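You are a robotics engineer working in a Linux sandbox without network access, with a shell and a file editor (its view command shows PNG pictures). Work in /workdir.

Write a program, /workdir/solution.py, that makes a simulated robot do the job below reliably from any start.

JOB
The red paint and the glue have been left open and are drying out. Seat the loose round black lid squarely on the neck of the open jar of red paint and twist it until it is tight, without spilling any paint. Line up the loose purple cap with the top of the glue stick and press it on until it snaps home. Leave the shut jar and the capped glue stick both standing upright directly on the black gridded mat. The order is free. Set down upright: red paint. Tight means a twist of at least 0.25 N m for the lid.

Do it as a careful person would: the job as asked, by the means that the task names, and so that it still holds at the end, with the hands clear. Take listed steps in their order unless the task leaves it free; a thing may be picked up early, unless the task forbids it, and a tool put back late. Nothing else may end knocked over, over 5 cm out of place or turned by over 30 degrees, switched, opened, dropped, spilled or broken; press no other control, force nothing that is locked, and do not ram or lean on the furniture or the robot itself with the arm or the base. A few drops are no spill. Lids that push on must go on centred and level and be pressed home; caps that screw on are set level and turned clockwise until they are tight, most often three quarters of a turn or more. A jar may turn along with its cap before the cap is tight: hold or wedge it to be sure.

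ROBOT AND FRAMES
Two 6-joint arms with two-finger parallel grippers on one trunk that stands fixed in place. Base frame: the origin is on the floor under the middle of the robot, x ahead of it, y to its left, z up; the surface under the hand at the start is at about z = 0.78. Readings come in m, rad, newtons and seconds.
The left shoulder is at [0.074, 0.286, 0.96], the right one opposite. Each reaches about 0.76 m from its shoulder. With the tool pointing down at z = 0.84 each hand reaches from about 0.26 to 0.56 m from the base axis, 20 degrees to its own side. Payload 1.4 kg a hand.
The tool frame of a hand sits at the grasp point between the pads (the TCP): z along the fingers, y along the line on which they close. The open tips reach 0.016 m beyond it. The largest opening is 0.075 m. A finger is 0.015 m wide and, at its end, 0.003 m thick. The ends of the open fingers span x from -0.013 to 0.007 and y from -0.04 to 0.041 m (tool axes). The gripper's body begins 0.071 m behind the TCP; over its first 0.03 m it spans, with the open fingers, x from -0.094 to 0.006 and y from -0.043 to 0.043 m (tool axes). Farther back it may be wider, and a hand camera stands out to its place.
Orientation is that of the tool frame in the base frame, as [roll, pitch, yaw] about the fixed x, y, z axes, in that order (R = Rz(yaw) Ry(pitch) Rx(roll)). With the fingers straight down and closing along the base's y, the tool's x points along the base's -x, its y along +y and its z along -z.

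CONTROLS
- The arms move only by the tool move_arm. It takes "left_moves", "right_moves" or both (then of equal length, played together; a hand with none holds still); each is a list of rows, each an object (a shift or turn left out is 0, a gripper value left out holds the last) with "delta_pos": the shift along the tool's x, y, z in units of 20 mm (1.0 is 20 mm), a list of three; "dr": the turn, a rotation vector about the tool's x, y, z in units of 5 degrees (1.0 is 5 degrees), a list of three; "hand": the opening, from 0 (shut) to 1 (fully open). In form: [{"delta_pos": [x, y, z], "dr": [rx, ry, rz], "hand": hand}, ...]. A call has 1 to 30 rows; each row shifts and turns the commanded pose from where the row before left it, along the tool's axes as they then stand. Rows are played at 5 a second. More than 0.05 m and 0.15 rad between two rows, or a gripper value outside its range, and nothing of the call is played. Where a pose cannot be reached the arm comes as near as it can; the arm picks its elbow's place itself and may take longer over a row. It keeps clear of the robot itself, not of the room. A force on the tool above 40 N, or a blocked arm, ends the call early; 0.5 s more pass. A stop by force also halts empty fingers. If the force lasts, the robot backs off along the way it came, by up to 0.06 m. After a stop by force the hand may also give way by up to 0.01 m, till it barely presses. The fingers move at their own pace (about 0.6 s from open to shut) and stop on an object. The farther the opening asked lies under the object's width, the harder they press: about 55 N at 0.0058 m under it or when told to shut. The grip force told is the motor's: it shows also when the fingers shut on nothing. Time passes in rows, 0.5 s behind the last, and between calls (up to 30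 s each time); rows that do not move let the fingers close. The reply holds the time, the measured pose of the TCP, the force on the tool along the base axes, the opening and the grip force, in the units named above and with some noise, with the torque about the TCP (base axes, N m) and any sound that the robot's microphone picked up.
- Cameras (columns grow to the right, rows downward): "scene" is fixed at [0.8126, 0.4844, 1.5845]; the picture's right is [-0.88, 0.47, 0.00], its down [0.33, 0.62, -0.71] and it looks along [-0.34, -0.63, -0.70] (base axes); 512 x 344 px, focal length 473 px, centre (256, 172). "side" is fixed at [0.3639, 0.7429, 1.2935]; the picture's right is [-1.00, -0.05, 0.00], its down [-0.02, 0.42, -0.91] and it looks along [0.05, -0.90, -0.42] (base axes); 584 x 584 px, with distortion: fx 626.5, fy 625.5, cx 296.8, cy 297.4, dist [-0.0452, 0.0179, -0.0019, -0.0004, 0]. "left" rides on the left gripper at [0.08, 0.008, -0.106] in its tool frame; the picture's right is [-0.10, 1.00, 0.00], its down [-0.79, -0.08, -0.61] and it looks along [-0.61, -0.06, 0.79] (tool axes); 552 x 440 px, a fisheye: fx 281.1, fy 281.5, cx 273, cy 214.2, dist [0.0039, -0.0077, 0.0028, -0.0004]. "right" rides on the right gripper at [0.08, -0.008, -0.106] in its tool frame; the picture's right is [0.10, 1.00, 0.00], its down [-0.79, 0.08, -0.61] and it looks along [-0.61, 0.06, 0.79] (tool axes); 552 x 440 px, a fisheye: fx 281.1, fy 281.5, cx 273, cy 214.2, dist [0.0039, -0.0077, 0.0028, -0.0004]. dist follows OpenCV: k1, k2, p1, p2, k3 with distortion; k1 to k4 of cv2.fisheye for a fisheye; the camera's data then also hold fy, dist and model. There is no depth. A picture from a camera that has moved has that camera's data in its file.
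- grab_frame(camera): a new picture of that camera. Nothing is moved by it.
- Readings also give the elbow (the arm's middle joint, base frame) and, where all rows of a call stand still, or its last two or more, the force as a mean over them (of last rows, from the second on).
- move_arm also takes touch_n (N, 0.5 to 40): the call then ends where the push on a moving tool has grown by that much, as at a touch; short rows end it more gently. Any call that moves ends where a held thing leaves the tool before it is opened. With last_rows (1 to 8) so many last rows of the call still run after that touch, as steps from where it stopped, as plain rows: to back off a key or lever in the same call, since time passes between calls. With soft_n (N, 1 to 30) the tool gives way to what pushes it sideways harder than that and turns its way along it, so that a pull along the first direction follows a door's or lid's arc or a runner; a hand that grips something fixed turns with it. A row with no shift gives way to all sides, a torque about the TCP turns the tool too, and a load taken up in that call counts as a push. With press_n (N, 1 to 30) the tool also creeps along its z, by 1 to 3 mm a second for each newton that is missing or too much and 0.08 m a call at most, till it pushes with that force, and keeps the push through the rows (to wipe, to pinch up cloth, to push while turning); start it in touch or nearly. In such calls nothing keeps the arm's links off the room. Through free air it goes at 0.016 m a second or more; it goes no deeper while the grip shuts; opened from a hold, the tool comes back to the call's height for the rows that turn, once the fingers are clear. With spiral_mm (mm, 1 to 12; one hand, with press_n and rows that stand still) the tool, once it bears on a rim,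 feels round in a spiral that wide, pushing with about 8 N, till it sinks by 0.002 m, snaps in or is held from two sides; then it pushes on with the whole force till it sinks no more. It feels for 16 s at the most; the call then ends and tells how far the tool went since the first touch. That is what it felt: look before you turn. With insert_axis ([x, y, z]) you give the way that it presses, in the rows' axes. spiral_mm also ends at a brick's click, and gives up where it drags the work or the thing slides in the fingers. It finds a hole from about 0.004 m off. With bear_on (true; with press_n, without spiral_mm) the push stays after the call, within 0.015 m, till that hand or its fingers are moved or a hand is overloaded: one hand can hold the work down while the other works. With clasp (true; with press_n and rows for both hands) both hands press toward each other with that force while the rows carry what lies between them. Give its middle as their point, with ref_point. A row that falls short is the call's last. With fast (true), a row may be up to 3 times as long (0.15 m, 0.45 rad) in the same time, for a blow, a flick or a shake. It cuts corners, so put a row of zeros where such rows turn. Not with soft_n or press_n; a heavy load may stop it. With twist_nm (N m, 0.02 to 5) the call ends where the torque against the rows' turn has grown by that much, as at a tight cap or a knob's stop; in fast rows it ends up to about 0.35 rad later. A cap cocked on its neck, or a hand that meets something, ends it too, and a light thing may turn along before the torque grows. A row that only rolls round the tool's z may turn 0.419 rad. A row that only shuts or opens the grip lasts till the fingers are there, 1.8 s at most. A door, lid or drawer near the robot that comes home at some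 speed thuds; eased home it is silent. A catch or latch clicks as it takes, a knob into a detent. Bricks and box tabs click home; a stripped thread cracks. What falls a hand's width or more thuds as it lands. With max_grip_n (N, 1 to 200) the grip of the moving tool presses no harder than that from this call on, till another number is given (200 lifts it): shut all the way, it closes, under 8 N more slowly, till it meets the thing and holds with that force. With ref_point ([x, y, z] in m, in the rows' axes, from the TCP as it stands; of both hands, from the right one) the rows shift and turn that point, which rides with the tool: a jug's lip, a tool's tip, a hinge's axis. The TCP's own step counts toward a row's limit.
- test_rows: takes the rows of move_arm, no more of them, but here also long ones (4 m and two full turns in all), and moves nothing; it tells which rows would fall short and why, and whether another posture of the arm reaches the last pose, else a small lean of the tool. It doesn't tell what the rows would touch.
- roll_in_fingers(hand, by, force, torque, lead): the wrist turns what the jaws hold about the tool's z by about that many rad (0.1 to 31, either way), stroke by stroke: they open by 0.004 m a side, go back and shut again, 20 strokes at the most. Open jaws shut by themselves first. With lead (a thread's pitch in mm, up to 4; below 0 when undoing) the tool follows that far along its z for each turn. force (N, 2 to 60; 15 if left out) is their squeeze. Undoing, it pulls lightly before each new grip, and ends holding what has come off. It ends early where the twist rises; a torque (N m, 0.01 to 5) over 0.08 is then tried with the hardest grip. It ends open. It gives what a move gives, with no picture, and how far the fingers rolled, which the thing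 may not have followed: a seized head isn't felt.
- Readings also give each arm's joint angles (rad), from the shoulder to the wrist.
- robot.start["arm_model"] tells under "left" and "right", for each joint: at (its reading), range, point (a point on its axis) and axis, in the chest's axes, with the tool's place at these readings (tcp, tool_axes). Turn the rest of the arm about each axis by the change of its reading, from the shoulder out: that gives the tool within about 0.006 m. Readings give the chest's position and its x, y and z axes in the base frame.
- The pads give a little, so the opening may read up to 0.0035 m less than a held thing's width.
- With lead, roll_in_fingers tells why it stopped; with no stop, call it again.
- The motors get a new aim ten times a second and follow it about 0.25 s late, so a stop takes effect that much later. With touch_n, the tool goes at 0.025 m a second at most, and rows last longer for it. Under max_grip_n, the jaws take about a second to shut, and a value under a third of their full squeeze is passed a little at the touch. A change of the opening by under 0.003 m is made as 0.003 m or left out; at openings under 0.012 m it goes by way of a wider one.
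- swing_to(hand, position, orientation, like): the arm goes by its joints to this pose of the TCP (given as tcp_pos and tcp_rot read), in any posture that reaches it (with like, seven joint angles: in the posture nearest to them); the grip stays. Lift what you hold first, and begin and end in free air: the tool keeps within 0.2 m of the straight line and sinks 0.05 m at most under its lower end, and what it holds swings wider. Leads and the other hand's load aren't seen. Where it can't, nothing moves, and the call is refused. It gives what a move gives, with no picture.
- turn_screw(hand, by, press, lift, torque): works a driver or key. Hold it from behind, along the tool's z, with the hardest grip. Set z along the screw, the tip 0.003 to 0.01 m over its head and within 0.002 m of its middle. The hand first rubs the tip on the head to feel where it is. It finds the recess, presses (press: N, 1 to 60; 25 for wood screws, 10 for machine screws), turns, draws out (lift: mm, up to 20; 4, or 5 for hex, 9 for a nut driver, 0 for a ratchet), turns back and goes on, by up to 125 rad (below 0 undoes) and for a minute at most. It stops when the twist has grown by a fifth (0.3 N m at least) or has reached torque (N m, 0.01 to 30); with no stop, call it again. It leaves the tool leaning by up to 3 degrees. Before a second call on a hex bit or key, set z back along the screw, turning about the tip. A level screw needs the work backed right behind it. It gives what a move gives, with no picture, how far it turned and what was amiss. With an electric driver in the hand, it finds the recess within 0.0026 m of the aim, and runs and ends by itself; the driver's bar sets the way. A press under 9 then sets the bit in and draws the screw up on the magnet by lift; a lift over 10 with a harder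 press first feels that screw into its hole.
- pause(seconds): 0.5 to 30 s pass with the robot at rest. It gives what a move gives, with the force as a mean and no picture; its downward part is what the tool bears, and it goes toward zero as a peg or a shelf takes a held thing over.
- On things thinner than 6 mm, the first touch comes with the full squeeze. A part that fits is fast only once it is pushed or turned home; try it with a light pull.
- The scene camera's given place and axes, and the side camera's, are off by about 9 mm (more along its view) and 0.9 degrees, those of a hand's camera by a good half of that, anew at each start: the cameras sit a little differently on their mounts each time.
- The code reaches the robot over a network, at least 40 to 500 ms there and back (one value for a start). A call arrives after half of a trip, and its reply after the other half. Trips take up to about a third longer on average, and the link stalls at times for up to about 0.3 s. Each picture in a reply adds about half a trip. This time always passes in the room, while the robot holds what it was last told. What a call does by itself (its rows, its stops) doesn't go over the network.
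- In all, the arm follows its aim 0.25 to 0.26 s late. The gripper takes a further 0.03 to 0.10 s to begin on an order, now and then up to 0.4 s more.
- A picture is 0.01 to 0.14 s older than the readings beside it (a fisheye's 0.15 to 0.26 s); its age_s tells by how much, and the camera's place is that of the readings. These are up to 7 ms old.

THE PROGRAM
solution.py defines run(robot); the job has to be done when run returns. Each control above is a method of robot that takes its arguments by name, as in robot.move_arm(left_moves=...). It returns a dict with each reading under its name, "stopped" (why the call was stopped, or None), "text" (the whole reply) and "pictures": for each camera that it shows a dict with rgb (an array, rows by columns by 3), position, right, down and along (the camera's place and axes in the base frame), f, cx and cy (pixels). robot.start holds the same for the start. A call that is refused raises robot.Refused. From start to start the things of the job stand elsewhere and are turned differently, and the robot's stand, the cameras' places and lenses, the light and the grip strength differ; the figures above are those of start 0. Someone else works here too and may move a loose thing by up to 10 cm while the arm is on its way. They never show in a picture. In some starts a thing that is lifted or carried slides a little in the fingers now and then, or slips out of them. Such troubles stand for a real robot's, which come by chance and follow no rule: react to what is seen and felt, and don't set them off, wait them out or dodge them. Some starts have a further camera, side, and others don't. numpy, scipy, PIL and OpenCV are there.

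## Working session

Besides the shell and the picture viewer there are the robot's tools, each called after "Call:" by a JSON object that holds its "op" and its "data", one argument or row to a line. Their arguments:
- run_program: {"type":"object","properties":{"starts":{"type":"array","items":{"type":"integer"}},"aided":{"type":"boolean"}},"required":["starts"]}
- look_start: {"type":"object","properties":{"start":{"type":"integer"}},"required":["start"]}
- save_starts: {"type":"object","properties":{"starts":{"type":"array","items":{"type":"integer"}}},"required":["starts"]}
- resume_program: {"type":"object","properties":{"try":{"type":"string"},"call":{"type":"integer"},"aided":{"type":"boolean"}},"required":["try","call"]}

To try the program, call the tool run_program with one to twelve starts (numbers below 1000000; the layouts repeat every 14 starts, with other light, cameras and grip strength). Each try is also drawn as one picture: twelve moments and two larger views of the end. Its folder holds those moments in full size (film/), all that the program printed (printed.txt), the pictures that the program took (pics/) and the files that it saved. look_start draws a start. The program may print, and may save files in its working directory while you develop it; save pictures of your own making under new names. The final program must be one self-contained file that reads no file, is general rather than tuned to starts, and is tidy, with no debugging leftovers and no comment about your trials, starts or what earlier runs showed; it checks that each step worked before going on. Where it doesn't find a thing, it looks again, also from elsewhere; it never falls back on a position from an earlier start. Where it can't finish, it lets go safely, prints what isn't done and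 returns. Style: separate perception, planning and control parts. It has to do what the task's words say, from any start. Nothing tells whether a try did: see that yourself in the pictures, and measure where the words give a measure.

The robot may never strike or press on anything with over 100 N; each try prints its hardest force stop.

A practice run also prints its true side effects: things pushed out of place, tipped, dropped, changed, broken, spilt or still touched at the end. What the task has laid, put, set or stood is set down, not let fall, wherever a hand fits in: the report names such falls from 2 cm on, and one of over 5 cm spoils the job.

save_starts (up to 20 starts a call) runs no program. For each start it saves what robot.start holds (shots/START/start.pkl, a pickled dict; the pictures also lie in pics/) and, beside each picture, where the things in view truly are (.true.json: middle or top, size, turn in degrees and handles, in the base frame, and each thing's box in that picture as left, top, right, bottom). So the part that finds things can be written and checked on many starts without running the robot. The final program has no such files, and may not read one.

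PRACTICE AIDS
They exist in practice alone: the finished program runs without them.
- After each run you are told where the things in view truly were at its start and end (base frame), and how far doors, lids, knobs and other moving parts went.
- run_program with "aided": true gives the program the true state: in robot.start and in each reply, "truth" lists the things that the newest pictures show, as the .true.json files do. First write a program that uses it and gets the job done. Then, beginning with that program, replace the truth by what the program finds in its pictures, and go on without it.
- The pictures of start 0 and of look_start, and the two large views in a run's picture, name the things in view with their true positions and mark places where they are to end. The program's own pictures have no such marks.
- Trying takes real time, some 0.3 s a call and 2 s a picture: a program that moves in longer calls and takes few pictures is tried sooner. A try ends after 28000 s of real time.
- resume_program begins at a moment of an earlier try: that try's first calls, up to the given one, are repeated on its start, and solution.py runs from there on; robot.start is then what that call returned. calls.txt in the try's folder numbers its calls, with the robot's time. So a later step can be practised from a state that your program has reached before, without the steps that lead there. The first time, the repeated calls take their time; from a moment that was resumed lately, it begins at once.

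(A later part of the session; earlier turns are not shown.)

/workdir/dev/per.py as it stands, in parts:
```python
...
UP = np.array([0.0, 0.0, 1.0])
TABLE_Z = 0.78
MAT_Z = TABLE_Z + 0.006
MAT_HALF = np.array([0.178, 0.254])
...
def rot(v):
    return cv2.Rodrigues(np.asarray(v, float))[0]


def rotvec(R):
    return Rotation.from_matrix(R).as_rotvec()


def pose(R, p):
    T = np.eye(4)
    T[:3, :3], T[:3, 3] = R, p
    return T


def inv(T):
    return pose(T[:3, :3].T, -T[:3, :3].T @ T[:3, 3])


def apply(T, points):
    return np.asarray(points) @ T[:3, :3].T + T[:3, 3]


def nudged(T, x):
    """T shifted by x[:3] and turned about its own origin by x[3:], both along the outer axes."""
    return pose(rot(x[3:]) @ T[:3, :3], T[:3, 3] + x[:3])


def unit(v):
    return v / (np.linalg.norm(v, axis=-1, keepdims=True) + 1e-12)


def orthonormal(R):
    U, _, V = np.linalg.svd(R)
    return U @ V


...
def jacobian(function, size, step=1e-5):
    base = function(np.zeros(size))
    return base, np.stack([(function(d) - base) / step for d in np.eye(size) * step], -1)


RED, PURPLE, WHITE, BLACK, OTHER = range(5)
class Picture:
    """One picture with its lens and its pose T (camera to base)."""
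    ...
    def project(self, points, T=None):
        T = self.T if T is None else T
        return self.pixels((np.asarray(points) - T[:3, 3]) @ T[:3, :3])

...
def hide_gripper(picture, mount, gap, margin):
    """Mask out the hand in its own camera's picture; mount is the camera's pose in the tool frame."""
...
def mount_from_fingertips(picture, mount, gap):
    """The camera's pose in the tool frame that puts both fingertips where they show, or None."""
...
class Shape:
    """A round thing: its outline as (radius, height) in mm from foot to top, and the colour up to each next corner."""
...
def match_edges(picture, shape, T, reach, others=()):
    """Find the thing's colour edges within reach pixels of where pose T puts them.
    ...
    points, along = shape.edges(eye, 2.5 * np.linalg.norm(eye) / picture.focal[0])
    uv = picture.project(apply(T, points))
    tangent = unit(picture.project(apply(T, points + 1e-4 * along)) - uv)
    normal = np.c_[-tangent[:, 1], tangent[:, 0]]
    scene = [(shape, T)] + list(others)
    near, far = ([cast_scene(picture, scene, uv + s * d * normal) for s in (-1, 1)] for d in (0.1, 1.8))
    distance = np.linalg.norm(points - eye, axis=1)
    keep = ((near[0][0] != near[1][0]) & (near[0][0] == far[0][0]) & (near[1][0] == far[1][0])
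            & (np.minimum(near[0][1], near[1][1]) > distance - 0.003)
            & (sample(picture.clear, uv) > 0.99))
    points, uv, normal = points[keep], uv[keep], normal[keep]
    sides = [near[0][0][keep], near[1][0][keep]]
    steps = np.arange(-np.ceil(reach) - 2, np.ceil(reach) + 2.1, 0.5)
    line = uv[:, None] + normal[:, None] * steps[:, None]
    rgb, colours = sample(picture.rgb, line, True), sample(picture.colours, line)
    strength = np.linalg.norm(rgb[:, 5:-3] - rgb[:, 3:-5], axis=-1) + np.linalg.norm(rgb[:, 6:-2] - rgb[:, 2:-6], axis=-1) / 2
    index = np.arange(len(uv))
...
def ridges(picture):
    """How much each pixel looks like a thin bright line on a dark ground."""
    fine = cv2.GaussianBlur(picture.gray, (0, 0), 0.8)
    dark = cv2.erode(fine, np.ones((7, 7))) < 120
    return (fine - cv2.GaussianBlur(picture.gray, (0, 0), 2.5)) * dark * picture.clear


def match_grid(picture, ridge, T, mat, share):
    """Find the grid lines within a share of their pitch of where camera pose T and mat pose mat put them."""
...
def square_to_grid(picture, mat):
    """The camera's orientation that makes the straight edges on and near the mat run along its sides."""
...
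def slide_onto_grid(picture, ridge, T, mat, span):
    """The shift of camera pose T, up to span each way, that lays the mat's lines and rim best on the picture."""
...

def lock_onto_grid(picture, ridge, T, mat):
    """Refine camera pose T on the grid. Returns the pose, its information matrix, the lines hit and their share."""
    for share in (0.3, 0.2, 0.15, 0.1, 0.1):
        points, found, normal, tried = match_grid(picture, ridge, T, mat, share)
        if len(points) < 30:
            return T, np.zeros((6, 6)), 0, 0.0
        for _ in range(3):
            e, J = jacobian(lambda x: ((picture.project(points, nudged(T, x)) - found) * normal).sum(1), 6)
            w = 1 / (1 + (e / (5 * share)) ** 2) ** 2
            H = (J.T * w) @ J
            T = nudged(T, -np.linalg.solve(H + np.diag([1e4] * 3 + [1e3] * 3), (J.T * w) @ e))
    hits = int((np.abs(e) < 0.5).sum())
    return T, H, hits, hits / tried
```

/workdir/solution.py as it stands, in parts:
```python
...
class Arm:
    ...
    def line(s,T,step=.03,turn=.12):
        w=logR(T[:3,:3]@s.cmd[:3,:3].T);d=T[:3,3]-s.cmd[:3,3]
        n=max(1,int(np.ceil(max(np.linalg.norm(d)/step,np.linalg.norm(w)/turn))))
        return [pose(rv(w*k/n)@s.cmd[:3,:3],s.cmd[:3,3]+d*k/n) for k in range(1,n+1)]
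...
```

View /workdir/start0/pics/000_side.png

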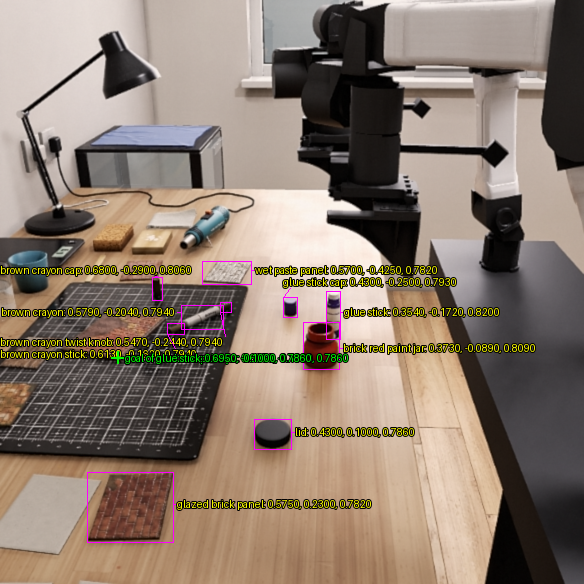

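View /workdir/start0/pics/000_left.png

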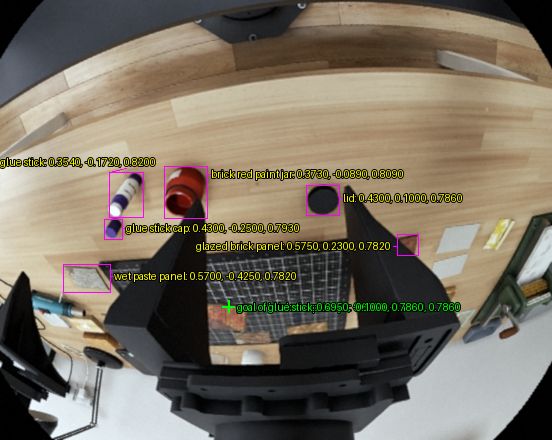

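```bash
cd /workdir; cat tab.py; cat dev/gt2.py dev/a10.py dev/e3.py; python3 - <<'E'
import json,glob,numpy as np
for s in range(14):
    th={}
    for f in glob.glob(f'shots/{s}/pics/*.true.json'):
        d=json.load(open(f))
        for t in (d if isinstance(d,list) else d['things']): th[t['name']]=t
    o=[]
    for n in('lid','brick red paint jar','glue stick cap','glue stick'):
        c=np.array(th[n]['centre'][:2]);o.append('(%.3f %.3f L%.2f R%.2f)'%(*c,np.hypot(*(c-[.06,.3])),np.hypot(*(c-[.06,-.3]))))
    m=th['glass craft mat'];print(s,*o,(m.get('top') or m.get('centre'))[:2])
E
```

```text
import json,glob,pickle,sys
for s in range(20):
    th={}
    for f in glob.glob(f'shots/{s}/pics/*.true.json'):
        for t in json.load(open(f))['things']: th[t['name']]=t
    d=pickle.load(open(f'shots/{s}/start.pkl','rb'))
    print('==',s,list(d['pictures']),d['left_tcp_pos'],d['right_tcp_pos'], {c:p['rgb'].shape[:2] for c,p in d['pictures'].items()})
    for n,t in th.items():
        if 'knob' in n or 'crayon stick' in n: continue
        print('   ',n,t.get('centre',t.get('top')),t.get('size'),t.get('yaw'),t.get('tilt'))
from per import *
import pickle,sys,os,time
from base import read_pose,IDX
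def matof(truth):
    for t in truth:
        if t['name']=='glass craft mat': return pose(np.eye(3),np.r_[t.get('top',t.get('centre'))[:2],MAT_Z])
def getmount(st,log,h):
    Ms=[]
    for e in [dict(pic=st['pictures'][h],r=st,cam=h)]+[e for e in log if e.get('cam')==h]:
        if e['r'][h+'_finger_gap']<.07: continue
        p=Picture(e['pic']);M=inv(read_pose(e['r'],h))@p.T
        m=mount_from_fingertips(p,M,e['r'][h+'_finger_gap'])
        if m is not None: Ms.append(m)
    P=np.array([m[:3,3] for m in Ms]);k=np.linalg.norm(P-np.median(P,0),axis=1).argmin()
    print(h,'mount',len(Ms),(P-P[k]).std(0)*1e3,(P[k]-M[:3,3])*1e3)
    return Ms[k]
if __name__=='__main__':
    np.set_printoptions(precision=1,suppress=True,linewidth=200)
    for run in sys.argv[1:]:
        st,log=pickle.load(open(run+'/log.pkl','rb'));mat=matof(st['truth']);out=[]
        MM={h:getmount(st,log,h) for h in('left','right')};o=[]
        for e in log:
            if 'pic' not in e or e['cam'] not in('left','right'): continue
            h=e['cam'];p=Picture(e['pic']);hide_gripper(p,MM[h],e['r'][h+'_finger_gap'],3)
            t0=time.time();rd=ridges(p);T=pose(square_to_grid(p,mat),p.T[:3,3]);T1=slide_onto_grid(p,rd,T,mat,.02);T,H,n,sh=lock_onto_grid(p,rd,T1,mat)
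            tool=read_pose(e['r'],h);tt=T@inv(MM[h])
            o.append('%s %d %.2f %s %s'%(h[0],n,sh,(tt[:3,3]-tool[:3,3])*1e3,np.degrees(rotvec(T[:3,:3]@p.T[:3,:3].T))))
            e['T']=T;e['n']=n;e['sh']=sh;e['H']=H;e['M']=MM[h];out.append(e)
        for i in range(0,len(o),3): print(' | '.join('%-52s'%x for x in o[i:i+3]))
        print(time.time()-t0)
        pickle.dump((st,out),open('gt_'+os.path.basename(run)+'.pkl','wb'))
from gt2 import *
from base import Kin
from scipy.optimize import least_squares
np.set_printoptions(precision=2,suppress=True,linewidth=200)
def grav(k,q):
    T,J,P=k.fk(q,True)
    pts=[(P[1]+P[2])/2,(P[2]+P[3])/2,P[3],P[5],(P[5]+T[:3,3])/2];m=[1.4,1.0,.4,.4,.7];own=[1,2,3,4,5]
    tau=np.zeros(6)
    for p,mm,o in zip(pts,m,own):
        for j in range(o+1): tau[j]+=J[3:,j]@np.cross(p-P[j],[0,0,-9.81*mm])
    return tau
for f in sys.argv[1:]:
    st,L=pickle.load(open(f,'rb'))
    for h in('left','right'):
        k=Kin(st,h);E=[e for e in L if e['cam']==h and e['n']>200 and e['sh']>.48 and abs(e['T'][1,3]-e['pic']['position'][1])<.016]
        if len(E)<5: continue
        D=[]
        for e in E:
            tool=read_pose(e['r'],h);q=k.aik(tool)
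            D.append((q,e['M'],e['T'],grav(k,q),np.sign(k.aik(e['cmd'])-q)))
        for name,use in(('off',(0,0,0)),('+sag',(1,0,0)),('+sag+base',(1,1,0)),('+sag+base+tool',(1,1,1))):
            def res(x,raw=False):
                o=[]
                for q,M,T,tau,sg in D:
                    C=k.fk(q+x[:6]+use[0]*x[12:18]*tau)@pose(rot(x[9:12]),x[6:9]*use[2])@M;C[:3,3]+=x[18:21]*use[1]
                    o.append(np.r_[((C@inv(M))[:3,3]-(T@inv(M))[:3,3])*1e3,np.degrees(rotvec(C[:3,:3]@T[:3,:3].T))])
                o=np.array(o)
                if raw: return o
                return np.r_[(o/[1,1,1,.15,.15,.15]).ravel(),x[:6]/.04,x[6:9]/.004,x[9:12]/.008,x[12:18]/.003,x[18:]/.004]
            x=least_squares(res,np.zeros(21)).x
            print(f[3:-4],h[0],name,len(D),'off',np.degrees(x[:6]),'tool',x[6:9]*1e3,np.degrees(x[9:12]),'sag',x[13:16]*1e3,'base',x[18:]*1e3,'rms',np.sqrt((res(x,True)**2).mean(0)))
def run(robot):
    log=[]
    th={t['name']:t for t in robot.start['truth']}
    A={h:Arm(robot,h,log) for h in('left','right')}
    D=np.radians
    A['left'].goj(pose(tool_R(0,0),[.35,.35,1.0]))
    A['right'].goj(pose(tool_R(0,0),[.35,-.35,1.0]))
    for h,sg in(('right',-1),('left',1)):
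        a=A[h]
        a.goj(pose(tool_R(0,D(-15)),[.30,.3*sg,.9]),still=2)
        for g in(1,.6,.3,0,1):
            a.go(a.cmd,hand=g,still=2);a.shot(tag='fing')
        a.goj(pose(tool_R(0,0),[.35,.3*sg,1.0]))
        b=np.array([.06,.3*sg])
        for name,top in(('brick red paint jar',.838),('glue stick',.86),('glue stick cap',.806),('lid',.793)):
            p=np.array(th[name]['centre'][:2]);az=np.arctan2(*(p-b)[::-1]);r=np.linalg.norm(p-b)
            for daz,t,up in((0,10,.04),(-az*.8,20,.06),(0,35,.05)):
                u=np.array([np.cos(az+daz),np.sin(az+daz)])
                T=pose(tool_R(az+daz,D(t)),np.r_[p+u*(.025+t*.0005),max(top+up,.895)])
                q=a.kin.aik(T)
                if a.kin.margin(q)<.1 or r>.5: continue
                a.goj(pose(a.cmd[:3,:3],np.r_[a.cmd[:2,3],.93])) if a.kin.margin(a.kin.aik(pose(a.cmd[:3,:3],np.r_[a.cmd[:2,3],.93])))>.05 else 0
                U=T.copy();U[2,3]=.93
                if a.kin.margin(a.kin.aik(U))<.05: continue
                a.goj(U);a.go(T,still=2,tag='pose');a.shot(tag=name)
        a.goj(pose(tool_R(0,D(20)),np.r_[a.cmd[:2,3],.95]))
        T=pose(tool_R(D(-20*sg),D(20)),[.45,.2*sg,.95]);a.goj(T,still=2,tag='pose')
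        q=a.kin.aik(T)
        if h=='right':
          for j in range(6):
            for d in [.01]*4+[-.01]*8+[.01]*4:
                q[j]+=d*(.5 if j<3 else 1.5)
                a.go(a.kin.fk(q),tag=f'j{j}')
        a.goj(pose(tool_R(0,0),[.35,.35*sg,1.0]))
    A['right'].goj(pose(tool_R(D(0),D(20)),[.42,-.08,.99]),still=1)
    A['left'].goj(pose(tool_R(D(-90),D(50)),[.40,.08,1.02]),still=2)
    A['left'].shot(tag='other');A['left'].shot('side')
    A['right'].goj(pose(tool_R(D(0),D(20)),[.42,-.08,.99]),hand=0,still=3)
    A['left'].shot(tag='other')
    pickle.dump((robot.start,log),open('log.pkl','wb'))
0 (0.430 0.100 L0.42 R0.54) (0.373 -0.089 L0.50 R0.38) (0.430 -0.250 L0.66 R0.37) (0.354 -0.172 L0.56 R0.32) [0.695, -0.1]
1 (0.380 0.150 L0.35 R0.55) (0.403 -0.006 L0.46 R0.45) (0.380 -0.200 L0.59 R0.34) (0.426 -0.149 L0.58 R0.40) [0.645, -0.05]
2 (0.430 0.150 L0.40 R0.58) (0.353 0.047 L0.39 R0.45) (0.430 -0.200 L0.62 R0.38) (0.423 -0.160 L0.59 R0.39) [0.695, -0.05]
3 (0.380 0.150 L0.35 R0.55) (0.337 -0.041 L0.44 R0.38) (0.380 -0.200 L0.59 R0.34) (0.375 -0.126 L0.53 R0.36) [0.645, -0.05]
4 (0.430 0.150 L0.40 R0.58) (0.471 -0.020 L0.52 R0.50) (0.430 -0.200 L0.62 R0.38) (0.382 0.002 L0.44 R0.44) [0.695, -0.05]
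5 (0.430 0.100 L0.42 R0.54) (0.426 0.023 L0.46 R0.49) (0.430 -0.250 L0.66 R0.37) (0.364 -0.158 L0.55 R0.34) [0.695, -0.1]
6 (0.480 0.200 L0.43 R0.65) (0.412 0.118 L0.40 R0.55) (0.480 -0.150 L0.62 R0.45) (0.451 0.011 L0.49 R0.50) [0.745, 0.0]
7 (0.380 0.100 L0.38 R0.51) (0.329 -0.081 L0.47 R0.35) (0.380 -0.250 L0.64 R0.32) (0.406 -0.114 L0.54 R0.39) [0.645, -0.1]
8 (0.430 0.150 L0.40 R0.58) (0.357 0.055 L0.39 R0.46) (0.430 -0.200 L0.62 R0.38) (0.349 -0.133 L0.52 R0.33) [0.695, -0.05]
9 (0.430 0.150 L0.40 R0.58) (0.450 0.078 L0.45 R0.54) (0.430 -0.200 L0.62 R0.38) (0.473 -0.186 L0.64 R0.43) [0.695, -0.05]
10 (0.430 0.200 L0.38 R0.62) (0.439 -0.016 L0.49 R0.47) (0.430 -0.150 L0.58 R0.40) (0.479 -0.130 L0.60 R0.45) [0.695, 0.0]
11 (0.430 0.150 L0.40 R0.58) (0.410 -0.037 L0.49 R0.44) (0.430 -0.200 L0.62 R0.38) (0.430 -0.140 L0.57 R0.40) [0.695, -0.05]
12 (0.430 0.200 L0.38 R0.62) (0.326 0.137 L0.31 R0.51) (0.430 -0.150 L0.58 R0.40) (0.415 0.014 L0.46 R0.47) [0.695, 0.0]
13 (0.430 0.150 L0.40 R0.58) (0.413 -0.018 L0.48 R0.45) (0.430 -0.200 L0.62 R0.38) (0.421 -0.136 L0.57 R0.40) [0.695, -0.05]
```

```bash
cd /workdir; ls runs/004_start2 runs/004_start2/pics | head -30; head -c 1500 runs/004_start2/calls.txt; echo; f=$(ls runs/004_start2/pics/*.json | sed -n 9p); echo $f; cat $f | head -c 1200; cat dev/e4.py; python3 - <<'E'
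import pickle
st,log=pickle.load(open('/workdir/runs/004_start2/log.pkl','rb'))
print(log[3]['r']['text'])
E
```

```text
runs/004_start2:
calls.txt
film
film.png
log.pkl
pics
printed.txt
solution.py

runs/004_start2/pics:
000_left.json
000_left.png
000_right.json
000_right.png
000_scene.json
000_scene.png
000_side.json
000_side.png
006_right.json
006_right.png
008_right.json
008_right.png
010_right.json
010_right.png
013_right.json
013_right.png
015_right.json
015_right.png
021_right.json
021_right.png
1 2.4 s move_arm
2 4.2 s move_arm
3 6.0 s move_arm
4 7.2 s move_arm
5 7.3 s grab_frame
6 8.7 s move_arm
7 8.8 s grab_frame
8 10.2 s move_arm
9 10.3 s grab_frame
10 11.8 s move_arm
11 11.8 s grab_frame
12 13.5 s move_arm
13 13.6 s grab_frame
14 15.2 s move_arm
15 16.2 s move_arm
16 19.4 s move_arm
17 20.8 s move_arm
18 20.9 s grab_frame
19 22.1 s move_arm
20 23.9 s move_arm
21 25.3 s move_arm
22 25.4 s grab_frame
23 26.4 s move_arm
24 28.2 s move_arm
25 29.6 s move_arm
26 29.7 s grab_frame
27 30.7 s move_arm
28 33.0 s move_arm
29 34.4 s move_arm
30 34.5 s grab_frame
31 35.6 s move_arm
32 36.8 s move_arm
33 38.0 s move_arm
34 38.0 s grab_frame
35 39.1 s move_arm
36 40.5 s move_arm
37 41.6 s move_arm
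38 41.7 s grab_frame
39 42.8 s move_arm
40 44.3 s move_arm
41 45.7 s move_arm
42 45.8 s grab_frame
43 46.8 s move_arm
44 48.0 s move_arm
45 49.4 s move_arm
46 49.5 s grab_frame
47 50.5 s move_arm
48 51.7 s move_arm
49 53.1 s move_arm
50 53.2 s grab_frame
51 54.5 s move_arm
52 56.1 s move_arm
53 56.9 s move_arm
54 57.6 s move_arm
55 58.4 s move_arm
56 59.2 s move_arm
57 60.0 s move_arm
58 60.8 s move_arm
59 61.6 s move_arm
60 62.5 s move_arm
61 63.2 s move_arm
62 64.0 s move_arm
63 64.8 s move_arm
64 65.7 s move_arm
65 66.5 s move_arm
66 67.3 s move_arm
67 68.2 s move_arm
68 69.0 s move_arm
69 69.7 s move_arm
70 70.5 s move_arm
71 71.3 s move_arm
72 72.1 s move_arm
73 72.9 s move_arm
74 73.7 s move_arm
75 74.5 s move_arm
76 75.3 s move_arm
77 76.1 s move_arm
78 76.9 s move_arm
79 77.
runs/004_start2/pics/015_right.json
{"position": [0.2487, -0.3081, 1.0253], "right": [-0.0946, 0.9953, 0.0211], "down": [0.9165, 0.0789, 0.3922], "along": [0.3887, 0.0565, -0.9197], "f": 281.1, "cx": 273.0, "cy": 214.2, "fy": 281.5, "dist": [0.0039, -0.0077, 0.0028, -0.0004], "model": "fisheye", "age_s": 0.194}def run(robot):
    log=[];np.set_printoptions(precision=1,suppress=True,linewidth=250)
    A={h:Arm(robot,h,log) for h in('left','right')}
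    D=np.radians;a=A['right'];k=a.kin
    A['left'].goj(pose(tool_R(0,0),[.35,.35,1.0]))
    DB=np.array([3,9,9,8,5,5])*1e-3
    def err(T): return np.r_[(a.T[:3,3]-T[:3,3])*1e3,np.degrees(logR(a.T[:3,:3]@T[:3,:3].T))]
    for strat in('A','B','C','D'):
      for x,y,az,t in((.42,-.15,20,15),(.36,-.05,40,5),(.45,-.25,0,25)):
        T=pose(tool_R(D(az),D(t)),[x,y,.92]);U=T.copy();U[2,3]+=.04
        a.goj(U);out=[];bias=np.zeros(6)
        for i in range(12):
            if i>=5: T=T.copy();T[2,3]-=.002
            qt=k.aik(T);e=qt-k.aik(a.T)
            if strat=='A':
                if i: bias+=.7*last
                a.go(k.fk(qt+bias))
            elif strat=='B':
                if i: bias+=.3*last
                a.go(k.fk(qt+bias+DB*np.tanh(e/.003)))
            elif strat=='C':
                a.go(k.fk(qt+DB*np.tanh(e/.002)),still=1)
            else:
                if i: bias+=.5*last
                a.go(k.fk(qt+bias),step=.01,still=2)
            last=qt-k.aik(a.T);out.append(err(T))
        out=np.array(out)
        print(strat,'xy',np.hypot(out[:,0],out[:,1]),'z',out[:,2],'ang',np.linalg.norm(out[:,3:],axis=1).max().round(1))
    pickle.dump((robot.start,log),open('log.pkl','wb'))
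t: 7.2
left_tcp_pos: [0.3492, 0.3497, 1.0002]
left_tcp_rot: [3.136, 0.003, 3.14]
left_ft_force: [-3.2, -1.6, -1.6]
left_mean force: [-3.58, -0.77, -1.87]
left_moment: [0.0, -0.04, 0.0]
left_finger_gap: 0.075
left_grasp_force: 0.1
left_joint angles: [-0.145, 0.248, 0.0, 1.466, 1.422, 1.576, -0.147]
left_elbow: [0.1439, 0.312, 1.2159]
right_tcp_pos: [0.3004, -0.301, 0.9033]
right_tcp_rot: [3.142, -0.251, -3.138]
right_ft_force: [-0.3, -0.8, 1.7]
right_mean force: [-0.41, -0.43, 1.67]
right_moment: [0.0, 0.02, 0.02]
right_finger_gap: 0.075
right_grasp_force: 0.0
right_joint angles: [-0.002, 0.33, 0.0, 1.824, 1.239, 1.573, -0.007]
right_elbow: [0.1648, -0.3, 1.21]
right joints allow a turn about the tool's z of: [2.094, -2.094]
chest position: [-0.0001, -0.0, 0.9601]
chest axes: [[1.0, 0.0, 0.0], [0.0, 1.0, 0.0], [0.0, 0.0, 1.0]]
```

```bash
mkdir -p /workdir/src && cd /workdir/src && python3 - <<'E'
s=open('../dev/per.py').read()
s=s.replace("> distance - 0.003)","> 0.96 * distance)")
open('p1.py','w').write(s+'''

JAR = Shape("jar", [(0, 0, RED), (24.15, 0, RED), (26.15, 3.2, RED), (26.15, 30, RED), (23, 38.7, RED), (19.82, 44.1, BLACK),
                    (22.44, 44.1, BLACK), (22.44, 46.3, BLACK), (19.82, 46.3, RED), (19.82, 58.07, RED), (17.8, 58.07, RED),
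                    (17.8, 30, RED), (0, 30)])
STICK = Shape("glue stick", [(0, 0, PURPLE), (11.6, 0, PURPLE), (11.6, 15, WHITE), (11.6, 55.9, PURPLE), (11.6, 61.1, PURPLE),
                             (9.71, 61.1, PURPLE), (9.71, 71.5, PURPLE), (8.59, 71.5, WHITE), (8.59, 78.7, WHITE), (0, 78.7)])
CAP = Shape("cap", [(0, 0, PURPLE), (11.42, 0, PURPLE), (11.42, 25.5, PURPLE), (0, 25.5)])
LID = Shape("lid", [(0, 0, BLACK), (22.67, 0, BLACK), (22.67, 11.56, BLACK), (21.87, 12.36, BLACK), (0, 12.36)])


def fit_pose(picture, shape, T, spread, reaches, others=()):
    """Refine a thing's pose T on its edges, within the spread given for its shift and tilt.

    Returns the pose, the number of edge points that lie on the outline and their share of those looked for."""
    prior = np.diag(1 / np.array([spread[0], spread[0], spread[1], spread[2], spread[2], 1e-4]) ** 2)
    x = np.zeros(6)
    for reach in reaches:
        points, found, normal, tried = match_edges(picture, shape, nudged(T, x), reach, others)
        if len(points) < 8:
            return T, 0, 0.0
        for _ in range(3):
            e, J = jacobian(lambda d: ((picture.project(apply(nudged(T, x + d), points)) - found) * normal).sum(1), 6)
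            w = 1 / (1 + (e / (0.35 * reach)) ** 2) ** 2
            x -= np.linalg.solve((J.T * w) @ J + prior, (J.T * w) @ e + prior @ x)
    hits = int((np.abs(e) < 0.7).sum())
    return nudged(T, x), hits, hits / tried
''')
E
cat > p2.py <<'E'


# ---------------------------------------------------------------- arm model

JOINTS = [0, 1, 3, 4, 5, 6]     # of the seven angles read, the third is fixed


def tool_axes(azimuth, tilt):
    """Fingers down and closing level, leaning by tilt so that they point toward the azimuth."""
    return rot([0, 0, azimuth]) @ rot([0, -tilt, 0]) @ np.diag([-1.0, 1.0, -1.0])


def difference(A, B):
    """The nudge that takes pose B to pose A."""
    return np.r_[A[:3, 3] - B[:3, 3], rotvec(A[:3, :3] @ B[:3, :3].T)]


class Kinematics:
    """The arm as its motors read it: a yaw, three pitches, a yaw and a roll."""

    def __init__(self, start, hand):
        model, chest = start["arm_model"][hand], np.array(start["chest position"])
        self.home, self.limits = np.array(model["at"])[JOINTS], np.array(model["range"])[JOINTS]
        self.axes, self.points = unit(np.array(model["axis"])[JOINTS]), np.array(model["point"])[JOINTS] + chest
        self.home_tool = pose(orthonormal(np.array(model["tool_axes"]).T), np.array(model["tcp"]) + chest)
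        self.square = np.array([0, 0, 1.5, 0, np.pi / 2, 0])
        self.square_chain = _, axes, points = self.chain(self.square)
        along = np.linalg.lstsq(np.c_[axes[4], -axes[5]], points[5] - points[4], rcond=None)[0]
        self.square_wrist = points[4] + axes[4] * along[0]

    def chain(self, q):
        """The tool's pose, and each joint's axis and a point on it."""
        R, p, axes, points = np.eye(3), np.zeros(3), [], []
        for axis, point, angle in zip(self.axes, self.points, q - self.home):
            axes.append(R @ axis)
            points.append(R @ point + p)
            R = R @ rot(axis * angle)
            p = points[-1] - R @ point
        return pose(R, p) @ self.home_tool, np.array(axes), np.array(points)

    def tool(self, q):
        return self.chain(q)[0]

    def joints(self, T):
        """The joint angles for tool pose T with the elbow up, or None beyond the arm's length."""
        tool, axes, points = self.square_chain
        motion = T @ inv(tool)
        wrist = apply(motion, self.square_wrist) - points[0]
        yaw = np.arctan2(wrist[1], wrist[0])
        back = rot([0, 0, -yaw])
        R, wrist = back @ motion[:3, :3], back @ wrist + points[0]

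        def flat(v):
            return complex(v[0], -v[2])

        def angle(axis, a, b):
            return np.arctan2(axis @ cross(a, b), a @ b)

        pitch = np.angle(flat(cross(axes[3], R @ axes[5]) * (cross(axes[3], axes[5]) @ axes[4])) / flat(axes[4]))
        span = flat(wrist - points[1]) - flat(self.square_wrist - points[3]) * np.exp(1j * pitch)
        upper, fore = flat(points[2] - points[1]), flat(points[3] - points[2])
        cosine = (abs(span) ** 2 - abs(upper) ** 2 - abs(fore) ** 2) / (2 * abs(upper) * abs(fore))
        if abs(cosine) > 1:
            return None
        elbow = np.arccos(cosine) - np.angle(fore / upper)
        shoulder = np.angle(span / (upper + fore * np.exp(1j * elbow)))
        R = rot([0, -pitch, 0]) @ R
        swing = angle(axes[4], axes[5], R @ axes[5])
        roll = angle(axes[5], axes[4], rot(-swing * axes[4]) @ R @ axes[4])
        bend = np.angle(np.exp(1j * (pitch - shoulder - elbow)))
        return self.square + [yaw * np.sign(axes[0][2]), shoulder, elbow, bend, swing, roll]

    def margin(self, q):
        """How far the joints are from their limits, in rad."""
        return -1.0 if q is None else min((q - self.limits[:, 0]).min(), (self.limits[:, 1] - q).min())

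    def weight_torques(self, q):
        """Roughly, what the arm's own weight puts on its three pitch joints."""
        tool, axes, p = self.chain(q)
        centres = np.array([(p[1] + p[2]) / 2, (p[2] + p[3]) / 2, p[3], p[5], (p[5] + tool[:3, 3]) / 2])
        weights = 9.81 * np.array([1.4, 1.0, 0.4, 0.4, 0.7])
        return np.array([axes[j] @ cross(UP, weights[j - 1:] @ (centres[j - 1:] - p[j])) for j in (1, 2, 3)])


def cross(a, b):
    return np.array([a[1] * b[2] - a[2] * b[1], a[2] * b[0] - a[0] * b[2], a[0] * b[1] - a[1] * b[0]])


class Calibration:
    """Where a hand and its camera truly are for given joint readings, learned from the mat's grid.

    The state holds the joints' zero errors, the arm's shift against the mat, the camera's turn on the hand, the
    joints' sag under load, and a last part for what the newest picture showed beyond all that."""

    SPREAD = np.r_[[0.04] * 6, 0.02, 0.02, 0.01, [0.007] * 3, [0.003] * 3]
    LOCAL = np.r_[[0.0008] * 3, [0.003] * 3]

    def __init__(self, kinematics, mount):
        self.kinematics, self.mount = kinematics, mount
        self.x = np.zeros(21)
        self.P = np.diag(np.r_[self.SPREAD, self.LOCAL] ** 2)

    def tool(self, q, x=None):
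        x = self.x if x is None else x
        bent = q + x[:6]
        bent[1:4] += x[12:15] * self.kinematics.weight_torques(q)
        return nudged(self.kinematics.tool(bent), x[15:] + np.r_[x[6:9], 0, 0, 0])

    def camera(self, q, x=None):
        x = self.x if x is None else x
        return self.tool(q, x) @ pose(rot(x[9:12]), 0) @ self.mount

    def joints(self, T):
        """The readings at which the tool truly has pose T, or None."""
        aim = T
        for _ in range(4):
            q = self.kinematics.joints(aim)
            if q is None:
                return None
            aim = nudged(aim, difference(T, self.tool(q)))
        return self.kinematics.joints(aim)

    def sensitivity(self, q):
        camera = self.camera(q)
        return jacobian(lambda d: difference(self.camera(q, self.x + d), camera), 21)[1]

    def observe(self, picture, q, mat):
        """Learn from the grid in a picture taken at readings q, and give the picture its true pose."""
        self.x[15:] = 0
        self.P[15:], self.P[:, 15:] = 0, 0
        self.P[15:, 15:] = np.diag(self.LOCAL ** 2)
        picture.T = T = self.camera(q)
        S = self.sensitivity(q)
        expected = S @ self.P @ S.T
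        ridge = ridges(picture)
        doubt = np.sqrt(np.trace(expected[:3, :3]) + 0.04 * np.trace(expected[3:, 3:]))
        if doubt > 0.005:
            T = pose(square_to_grid(picture, mat), T[:3, 3])
            T = slide_onto_grid(picture, ridge, T, mat, min(0.03, 2 * doubt))
            T, H, hits, share = lock_onto_grid(picture, ridge, T, mat, np.diag([1e4] * 3 + [1e3] * 3))
            good = hits > 250 and share > 0.5
        else:
            T, H, hits, share = lock_onto_grid(picture, ridge, T, mat, np.linalg.inv(expected) / 4)
            good = hits > 40 and share > 0.4
        self.report = (round(doubt * 1e3, 1), hits, round(share, 2), good, np.round(difference(T, picture.T) * np.r_[[1e3] * 3, [57.3] * 3], 1))
        if good:
            before, prior = self.x.copy(), np.linalg.inv(self.P)
            for _ in range(3):
                S = self.sensitivity(q)
                self.P = np.linalg.inv(prior + S.T @ H @ S)
                self.x = self.x + self.P @ (S.T @ H @ difference(T, self.camera(q)) + prior @ (before - self.x))
            picture.T = self.camera(q)
        return good
E
python3 - <<'E'
s=open('/workdir/src/p1.py').read()
old=s[s.index('def lock_onto_grid'):s.index('JAR = Shape')]
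new='''def lock_onto_grid(picture, ridge, T, mat, prior):
    """Refine camera pose T on the grid. Returns the pose, its information matrix, the lines hit and their share."""
    x = np.zeros(6)
    for share in (0.3, 0.2, 0.15, 0.1, 0.1):
        points, found, normal, tried = match_grid(picture, ridge, nudged(T, x), mat, share)
        if len(points) < 30:
            return T, np.zeros((6, 6)), 0, 0.0
        for _ in range(3):
            e, J = jacobian(lambda d: ((picture.project(points, nudged(T, x + d)) - found) * normal).sum(1), 6)
            w = 1 / (1 + (e / (5 * share)) ** 2) ** 2
            H = (J.T * w) @ J
            x -= np.linalg.solve(H + prior, (J.T * w) @ e + prior @ x)
    hits = int((np.abs(e) < 0.5).sum())
    return nudged(T, x), H, hits, hits / tried


'''
open('/workdir/src/p1.py','w').write(s.replace(old,new))
E
cat > p4.py <<'E'


# ---------------------------------------------------------------- control

class Arm:
    """One arm, moved to true poses and seen through its own camera."""

    STICTION = np.array([3, 9, 9, 8, 5, 5]) * 1e-3      # how far each joint trails its command, rad

    def __init__(self, robot, hand, mat):
        self.robot, self.hand, self.mat = robot, hand, mat
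        self.kinematics = Kinematics(robot.start, hand)
        self.take_in(robot.start)
        self.command = self.q.copy()
        picture = Picture(robot.start["pictures"][hand])
        self.given_mount = inv(self.reading) @ picture.T
        self.mounts = []
        self.calibration = Calibration(self.kinematics, self.given_mount)
        self.find_mount(picture)

    def take_in(self, reply):
        self.reply = reply
        self.reading = pose(Rotation.from_euler("xyz", self.read("tcp_rot")).as_matrix(), self.read("tcp_pos"))
        self.q = self.kinematics.joints(self.reading)
        self.gap = float(self.read("finger_gap"))

    def read(self, name):
        return np.array(self.reply[f"{self.hand}_{name}"])

    @property
    def tool(self):
        return self.calibration.tool(self.q)

    def find_mount(self, picture):
        mount = mount_from_fingertips(picture, self.given_mount, self.gap) if self.gap > 0.06 else None
        if mount is not None:
            self.mounts.append(mount)
            places = np.array([m[:3, 3] for m in self.mounts])
            self.calibration.mount = self.mounts[np.linalg.norm(places - np.median(places, 0), axis=1).argmin()]

    def look(self):
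        picture = Picture(self.robot.grab_frame(camera=self.hand)["pictures"][self.hand])
        self.find_mount(picture)
        hide_gripper(picture, self.calibration.mount, self.gap, 3 if self.mounts else 15)
        picture.locked = self.calibration.observe(picture, self.q, self.mat)
        return picture

    def play(self, commands, opening=None, **options):
        """Send these joint commands, one a row. Returns why the move was stopped, or None."""
        for first in range(0, len(commands), 30):
            rows, last = [], self.kinematics.tool(self.command)
            for self.command in commands[first:first + 30]:
                aim = self.kinematics.tool(self.command)
                step, last = inv(last) @ aim, aim
                rows.append({"delta_pos": (step[:3, 3] / 0.02).tolist(), "dr": (np.degrees(rotvec(step[:3, :3])) / 5).tolist()})
                if opening is not None:
                    rows[-1]["hand"] = opening
            self.take_in(self.robot.move_arm(**{self.hand + "_moves": rows}, **options))
            if self.reply["stopped"] or "out of reach" in self.reply["text"]:
                self.command = self.q.copy()
                return self.reply["stopped"] or "out of reach"
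        return None

    def follow(self, path, still=1, **options):
        """Move through these joint readings, leading each joint by what it trails."""
        commands, before = [], self.q
        for q in path:
            commands.append(q + self.STICTION * np.tanh((path[-1] - before if len(path) < 4 else 3 * (q - before)) / 0.003))
            before = q if len(path) >= 4 else before
        return self.play(commands + commands[-1:] * still, **options)

    def travel(self, T, step=0.03, **options):
        """Go to pose T by turning all joints evenly."""
        goal = self.calibration.joints(T)
        for count in range(1, 200):
            path = np.linspace(self.q, goal, count + 1)
            tools = [self.kinematics.tool(q) for q in path]
            moves = np.array([difference(a, b) for a, b in zip(tools[1:], tools)])
            if np.linalg.norm(moves[:, :3], axis=1).max() < step and np.linalg.norm(moves[:, 3:], axis=1).max() < 3.5 * step:
                return self.follow(list(path[1:]), **options)

    def glide(self, T, step=0.015, **options):
        """Go to pose T along a straight line."""
        start = self.tool
        move = difference(T, start)
        count = 1 + int(max(np.linalg.norm(move[:3]) / step, np.linalg.norm(move[3:]) / (5 * step)))
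        return self.follow([self.calibration.joints(nudged(start, move * (k + 1) / count)) for k in range(count)], **options)

    def settle(self, T, tolerance=0.0006, tries=6):
        """Creep up on pose T until the readings are there."""
        goal = self.calibration.joints(T)
        for _ in range(tries):
            miss = difference(T, self.tool)
            if np.hypot(miss[0], miss[1]) < tolerance and abs(miss[2]) < 2 * tolerance and np.linalg.norm(miss[3:]) < 0.012:
                break
            self.play([self.command + 0.6 * (goal - self.q)] * 3)
        return difference(T, self.tool)
E
cat > dev_rec.py <<'E'


import pickle
class Rec:
    def __init__(s,robot):
        s.robot=robot;s.start=robot.start;s.Refused=robot.Refused;s.log=[]
    def __getattr__(s,n):
        def f(**k):
            r=getattr(s.robot,n)(**k);s.log.append((n,k,r));return r
        return f
def run(robot):
    np.set_printoptions(precision=2,suppress=True,linewidth=200)
    R=Rec(robot)
    try: main(R)
    finally: pickle.dump((robot.start,R.log),open('log.pkl','wb'))
def mm(d): return np.round(np.asarray(d)*np.r_[[1e3]*3,[57.3]*3][:len(d)],1)
E
cat > x_common.py <<'E'


D=np.radians
GRIP=np.array([0.002,0,0.007])
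def at(point,az,tilt):
    R=tool_axes(az,tilt);return pose(R,np.asarray(point)-R@GRIP)
def azim(a,p): return np.arctan2(*(p[:2]-a.kinematics.points[0][:2])[::-1])
def least_tilt(a,p,az,lo=0,ups=(0,.05),m=.15):
    for t in range(lo,70,2):
        if all(a.kinematics.margin(a.calibration.joints(at(p+UP*u,az,D(t))))>m for u in ups): return D(t)
def up(T,d): return nudged(T,np.r_[0,0,d,0,0,0])
def stand(p): return pose(np.eye(3),np.r_[p[:2],TABLE_Z])
def ft(a): return 'F %s M %s gap %.4f g %.0f'%(np.array(a.reply.get(a.hand+'_mean force',a.read('ft_force'))),a.read('moment'),a.gap,a.read('grasp_force'))
def extra(a): return [l for l in a.reply['text'].split('\n') if not l.startswith(('t:','left','right','chest'))]
def calibrate(a,mat):
    sg=1 if a.hand=='left' else -1
    for dx,dy,z,daz in((.06,.13,.89,0),(.03,.05,.87,.4),(.0,.14,.87,-.3)):
        p=mat[:3,3]+[-MAT_HALF[0]+dx,dy*sg,0];p[2]=z;az=azim(a,p)+daz*sg
        a.travel(at(p,az,least_tilt(a,p,az,10,(0,))),still=2);a.look();print('cal',a.calibration.report)
def see(a,shape,T,spread=(.01,.002,1e-4),reaches=(12,8,5,3,2,1.5),pic=None):
    pic=pic or a.look();U,n,sh=fit_pose(pic,shape,T,spread,reaches)
    print('  see',shape.name,a.calibration.report,'->',mm(difference(U,T)),n,round(sh,2));return U,pic
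def truth(a,names):
    t={t['name']:t for t in a.robot.log[-1][2].get('truth',[])}
    for n in names:
        if n in t: print('    true',n,t[n].get('centre'),'yaw',t[n].get('yaw'),'tilt',t[n].get('tilt'))
E
cat > x1.py <<'E'


def main(robot):
    th={t['name']:t for t in robot.start['truth']}
    mat=pose(np.eye(3),np.r_[th['glass craft mat']['top'][:2],MAT_Z])
    a=Arm(robot,'left',mat);b=Arm(robot,'right',mat)
    b.travel(at([.33,-.36,1.0],0,0))
    calibrate(a,mat)
    lid=stand(th['lid']['centre']);jar=stand(th['brick red paint jar']['centre'])
    top=jar[:3,3]+UP*.06;tilt=max(least_tilt(a,top,azim(a,top)+d,6,(0,.03)) for d in(-.4,0,.4));print('tilt',np.degrees(tilt))
    az=azim(a,lid[:3,3])
    a.travel(at(lid[:3,3]+UP*.06,az,tilt),still=2);lid,_=see(a,LID,lid)
    # table touch
    p=lid[:3,3]+[-.06,0,.02];a.glide(at(p+UP*.03,az,tilt));a.glide(at(p,az,tilt),still=2);a.look();print(a.calibration.report,ft(a))
    print(a.glide(at(p-UP*.03,az,tilt),step=.002,touch_n=4),ft(a),extra(a));a.look();print('touch',a.calibration.report,(a.tool[:3,3]-TABLE_Z*UP)*1e3,apply(a.tool,[.0065,0,.013])[2]-TABLE_Z)
    a.glide(at(p+UP*.03,az,tilt))
    T=at(lid[:3,3]+UP*.03,az,tilt);a.glide(T);print(mm(difference(T,a.tool)),mm(a.settle(T)));lid,_=see(a,LID,lid)
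    T=at(lid[:3,3]+UP*.0105,az,tilt);a.glide(T,step=.005);print(mm(difference(T,a.tool)),mm(a.settle(T)));lid,_=see(a,LID,lid);print(ft(a))
    a.play([a.command]*6,0.0);print(ft(a),extra(a));lid,_=see(a,LID,lid);truth(a,['lid'])
    held=inv(a.tool)@lid
    a.glide(up(a.tool,.075),still=2);print(ft(a));pic=a.look();lid,_=see(a,LID,a.tool@held,(.003,.003,.05),(5,3,2,1.5),pic);truth(a,['lid']);held=inv(a.tool)@lid
    print('held',mm(held[:3,3]))
    az2=azim(a,top)+.3
    def over(h):
        R=rot([0,0,az2-az]);return pose(R,jar[:3,3]+UP*h)@inv(held)
    a.travel(over(.075),still=2)
    for h in(.066,.063):
        pic=a.look();jar,_=see(a,JAR,jar,pic=pic);lid,_=see(a,LID,a.tool@held,(.002,.002,.02),(3,2,1.5),pic);truth(a,['lid','brick red paint jar']);print('rel',mm(lid[:3,3]-jar[:3,3]))
        T=over(h);a.glide(T,step=.005);print(mm(difference(T,a.tool)),mm(a.settle(T)),ft(a))
    pic=a.look();truth(a,['lid','brick red paint jar'])
    print(a.glide(over(.04),step=.002,touch_n=5),ft(a),extra(a));pic=a.look();truth(a,['lid','brick red paint jar']);print('rel',mm((a.tool@held)[:3,3]-jar[:3,3]))
    robot.grab_frame(camera='scene')
    pickle.dump(dict(x=a.calibration.x,P=a.calibration.P,mount=a.calibration.mount,held=held,jar=jar,mat=mat,cmd=a.command),open('state.pkl','wb'))
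E
cat > /workdir/mk.sh <<'E'
#!/bin/sh
cd /workdir/src; cat p1.py p2.py p4.py dev_rec.py x_common.py $1 > ../solution.py; cd ..; python3 -c "import solution"
E
chmod +x /workdir/mk.sh; /workdir/mk.sh x1.py; cd /workdir; python3 - <<'E'
import pickle,time
from solution import *
st=pickle.load(open('shots/1/start.pkl','rb'))
k=Kinematics(st,'left');q=k.home+[.1,.2,-.1,-.3,.2,.4];t=time.time();print(k.joints(k.tool(q))-q,time.time()-t)
a=Arm(type('R',(),{'start':st}),'left',np.eye(4));print(a.q-k.home,len(a.mounts))
t=time.time();a.calibration.joints(a.tool);print(time.time()-t)
E
```

```text
[-4.80353512e-06  7.85824991e-05 -1.33362833e-04  1.09916966e-04
 -5.68924177e-05  7.86863638e-05] 0.0002548694610595703
[ 0.00137261  0.00028268  0.00107047 -0.00167354  0.00117307  0.0013544 ] 0
0.0016601085662841797
```

Call:
{"op": "run_program", "data": {
  "starts": [1],
  "aided": true
}}

```text
start 1: the program crashed; ended at 0 s after 0 calls; force stops 0; side effects: none; picture: runs/006_start1/film.png
truly, at the start (base frame, m): brick red paint jar middle [0.403, -0.006, 0.809], turned 116.0 degrees; glass craft mat top [0.645, -0.05, 0.786], turned -90.0 degrees; glue stick middle [0.426, -0.149, 0.82], turned -133.0 degrees; glue stick cap middle [0.38, -0.2, 0.793], turned -90.0 degrees; lid middle [0.38, 0.15, 0.786], turned -90.0 degrees; brown crayon twist knob middle [0.497, -0.194, 0.794], turned to 1260.0 degrees (shut 0.0, open 1260.0); brown crayon middle [0.529, -0.154, 0.794], turned -129.0 degrees; brown crayon stick middle [0.563, -0.112, 0.794], slid to 0.028 (shut 0.0, open 0.028); wet paste panel middle [0.52, -0.375, 0.782], turned -96.0 degrees; brown crayon cap middle [0.63, -0.24, 0.806], turned -90.0 degrees; glazed brick panel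 middle [0.525, 0.28, 0.782], turned -85.0 degrees; glass craft mat middle [0.645, -0.05, 0.783], turned -90.0 degrees; ruined brick wall panel middle [0.663, -0.095, 0.79], turned -104.0 degrees
truly, at the end (base frame, m): brick red paint jar middle [0.403, -0.006, 0.809], turned 116.0 degrees; glass craft mat top [0.645, -0.05, 0.786], turned -90.0 degrees; glue stick middle [0.426, -0.149, 0.82], turned -133.0 degrees; glue stick cap middle [0.38, -0.2, 0.793], turned -90.0 degrees; lid middle [0.38, 0.15, 0.786], turned -90.0 degrees; brown crayon twist knob middle [0.497, -0.194, 0.794], turned to 1260.0 degrees (shut 0.0, open 1260.0); brown crayon middle [0.529, -0.154, 0.794], turned -129.0 degrees; brown crayon stick middle [0.563, -0.112, 0.794], slid to 0.028 (shut 0.0, open 0.028); wet paste panel middle [0.52, -0.375, 0.782], turned -96.0 degrees; brown crayon cap middle [0.63, -0.24, 0.806], turned -90.0 degrees; glazed brick panel middle [0.525, 0.28, 0.782], turned -85.0 degrees; glass craft mat middle [0.645, -0.05, 0.783], turned -90.0 degrees; ruined brick wall panel middle [0.663, -0.095, 0.79], turned -104.0 degrees
truly, parts that move: brown crayon twist knob turns from 0 (shut) to 1260 (open) degrees: 1260 at the start, 1260 to 1260 on the way, 1260 at the end; brown crayon stick slides from 0 (shut) to 28 (open) mm: 28 at the start, 28 to 28 on the way, 28 at the end
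Traceback (most recent call last):
  File "solution.py", line 691, in run
    try: main(R)
         ~~~~^^^
  File "solution.py", line 724, in main
    mat=pose(np.eye(3),np.r_[th['glass craft mat']['top'][:2],MAT_Z])
                             ~~~~~~~~~~~~~~~~~~~~~^^^^^^^
KeyError: 'top'
```

```bash
cd /workdir; sed -i "s/th\['glass craft mat'\]\['top'\]/th['glass craft mat']['centre']/" src/x1.py; ./mk.sh x1.py
```

```text
(no output)
```

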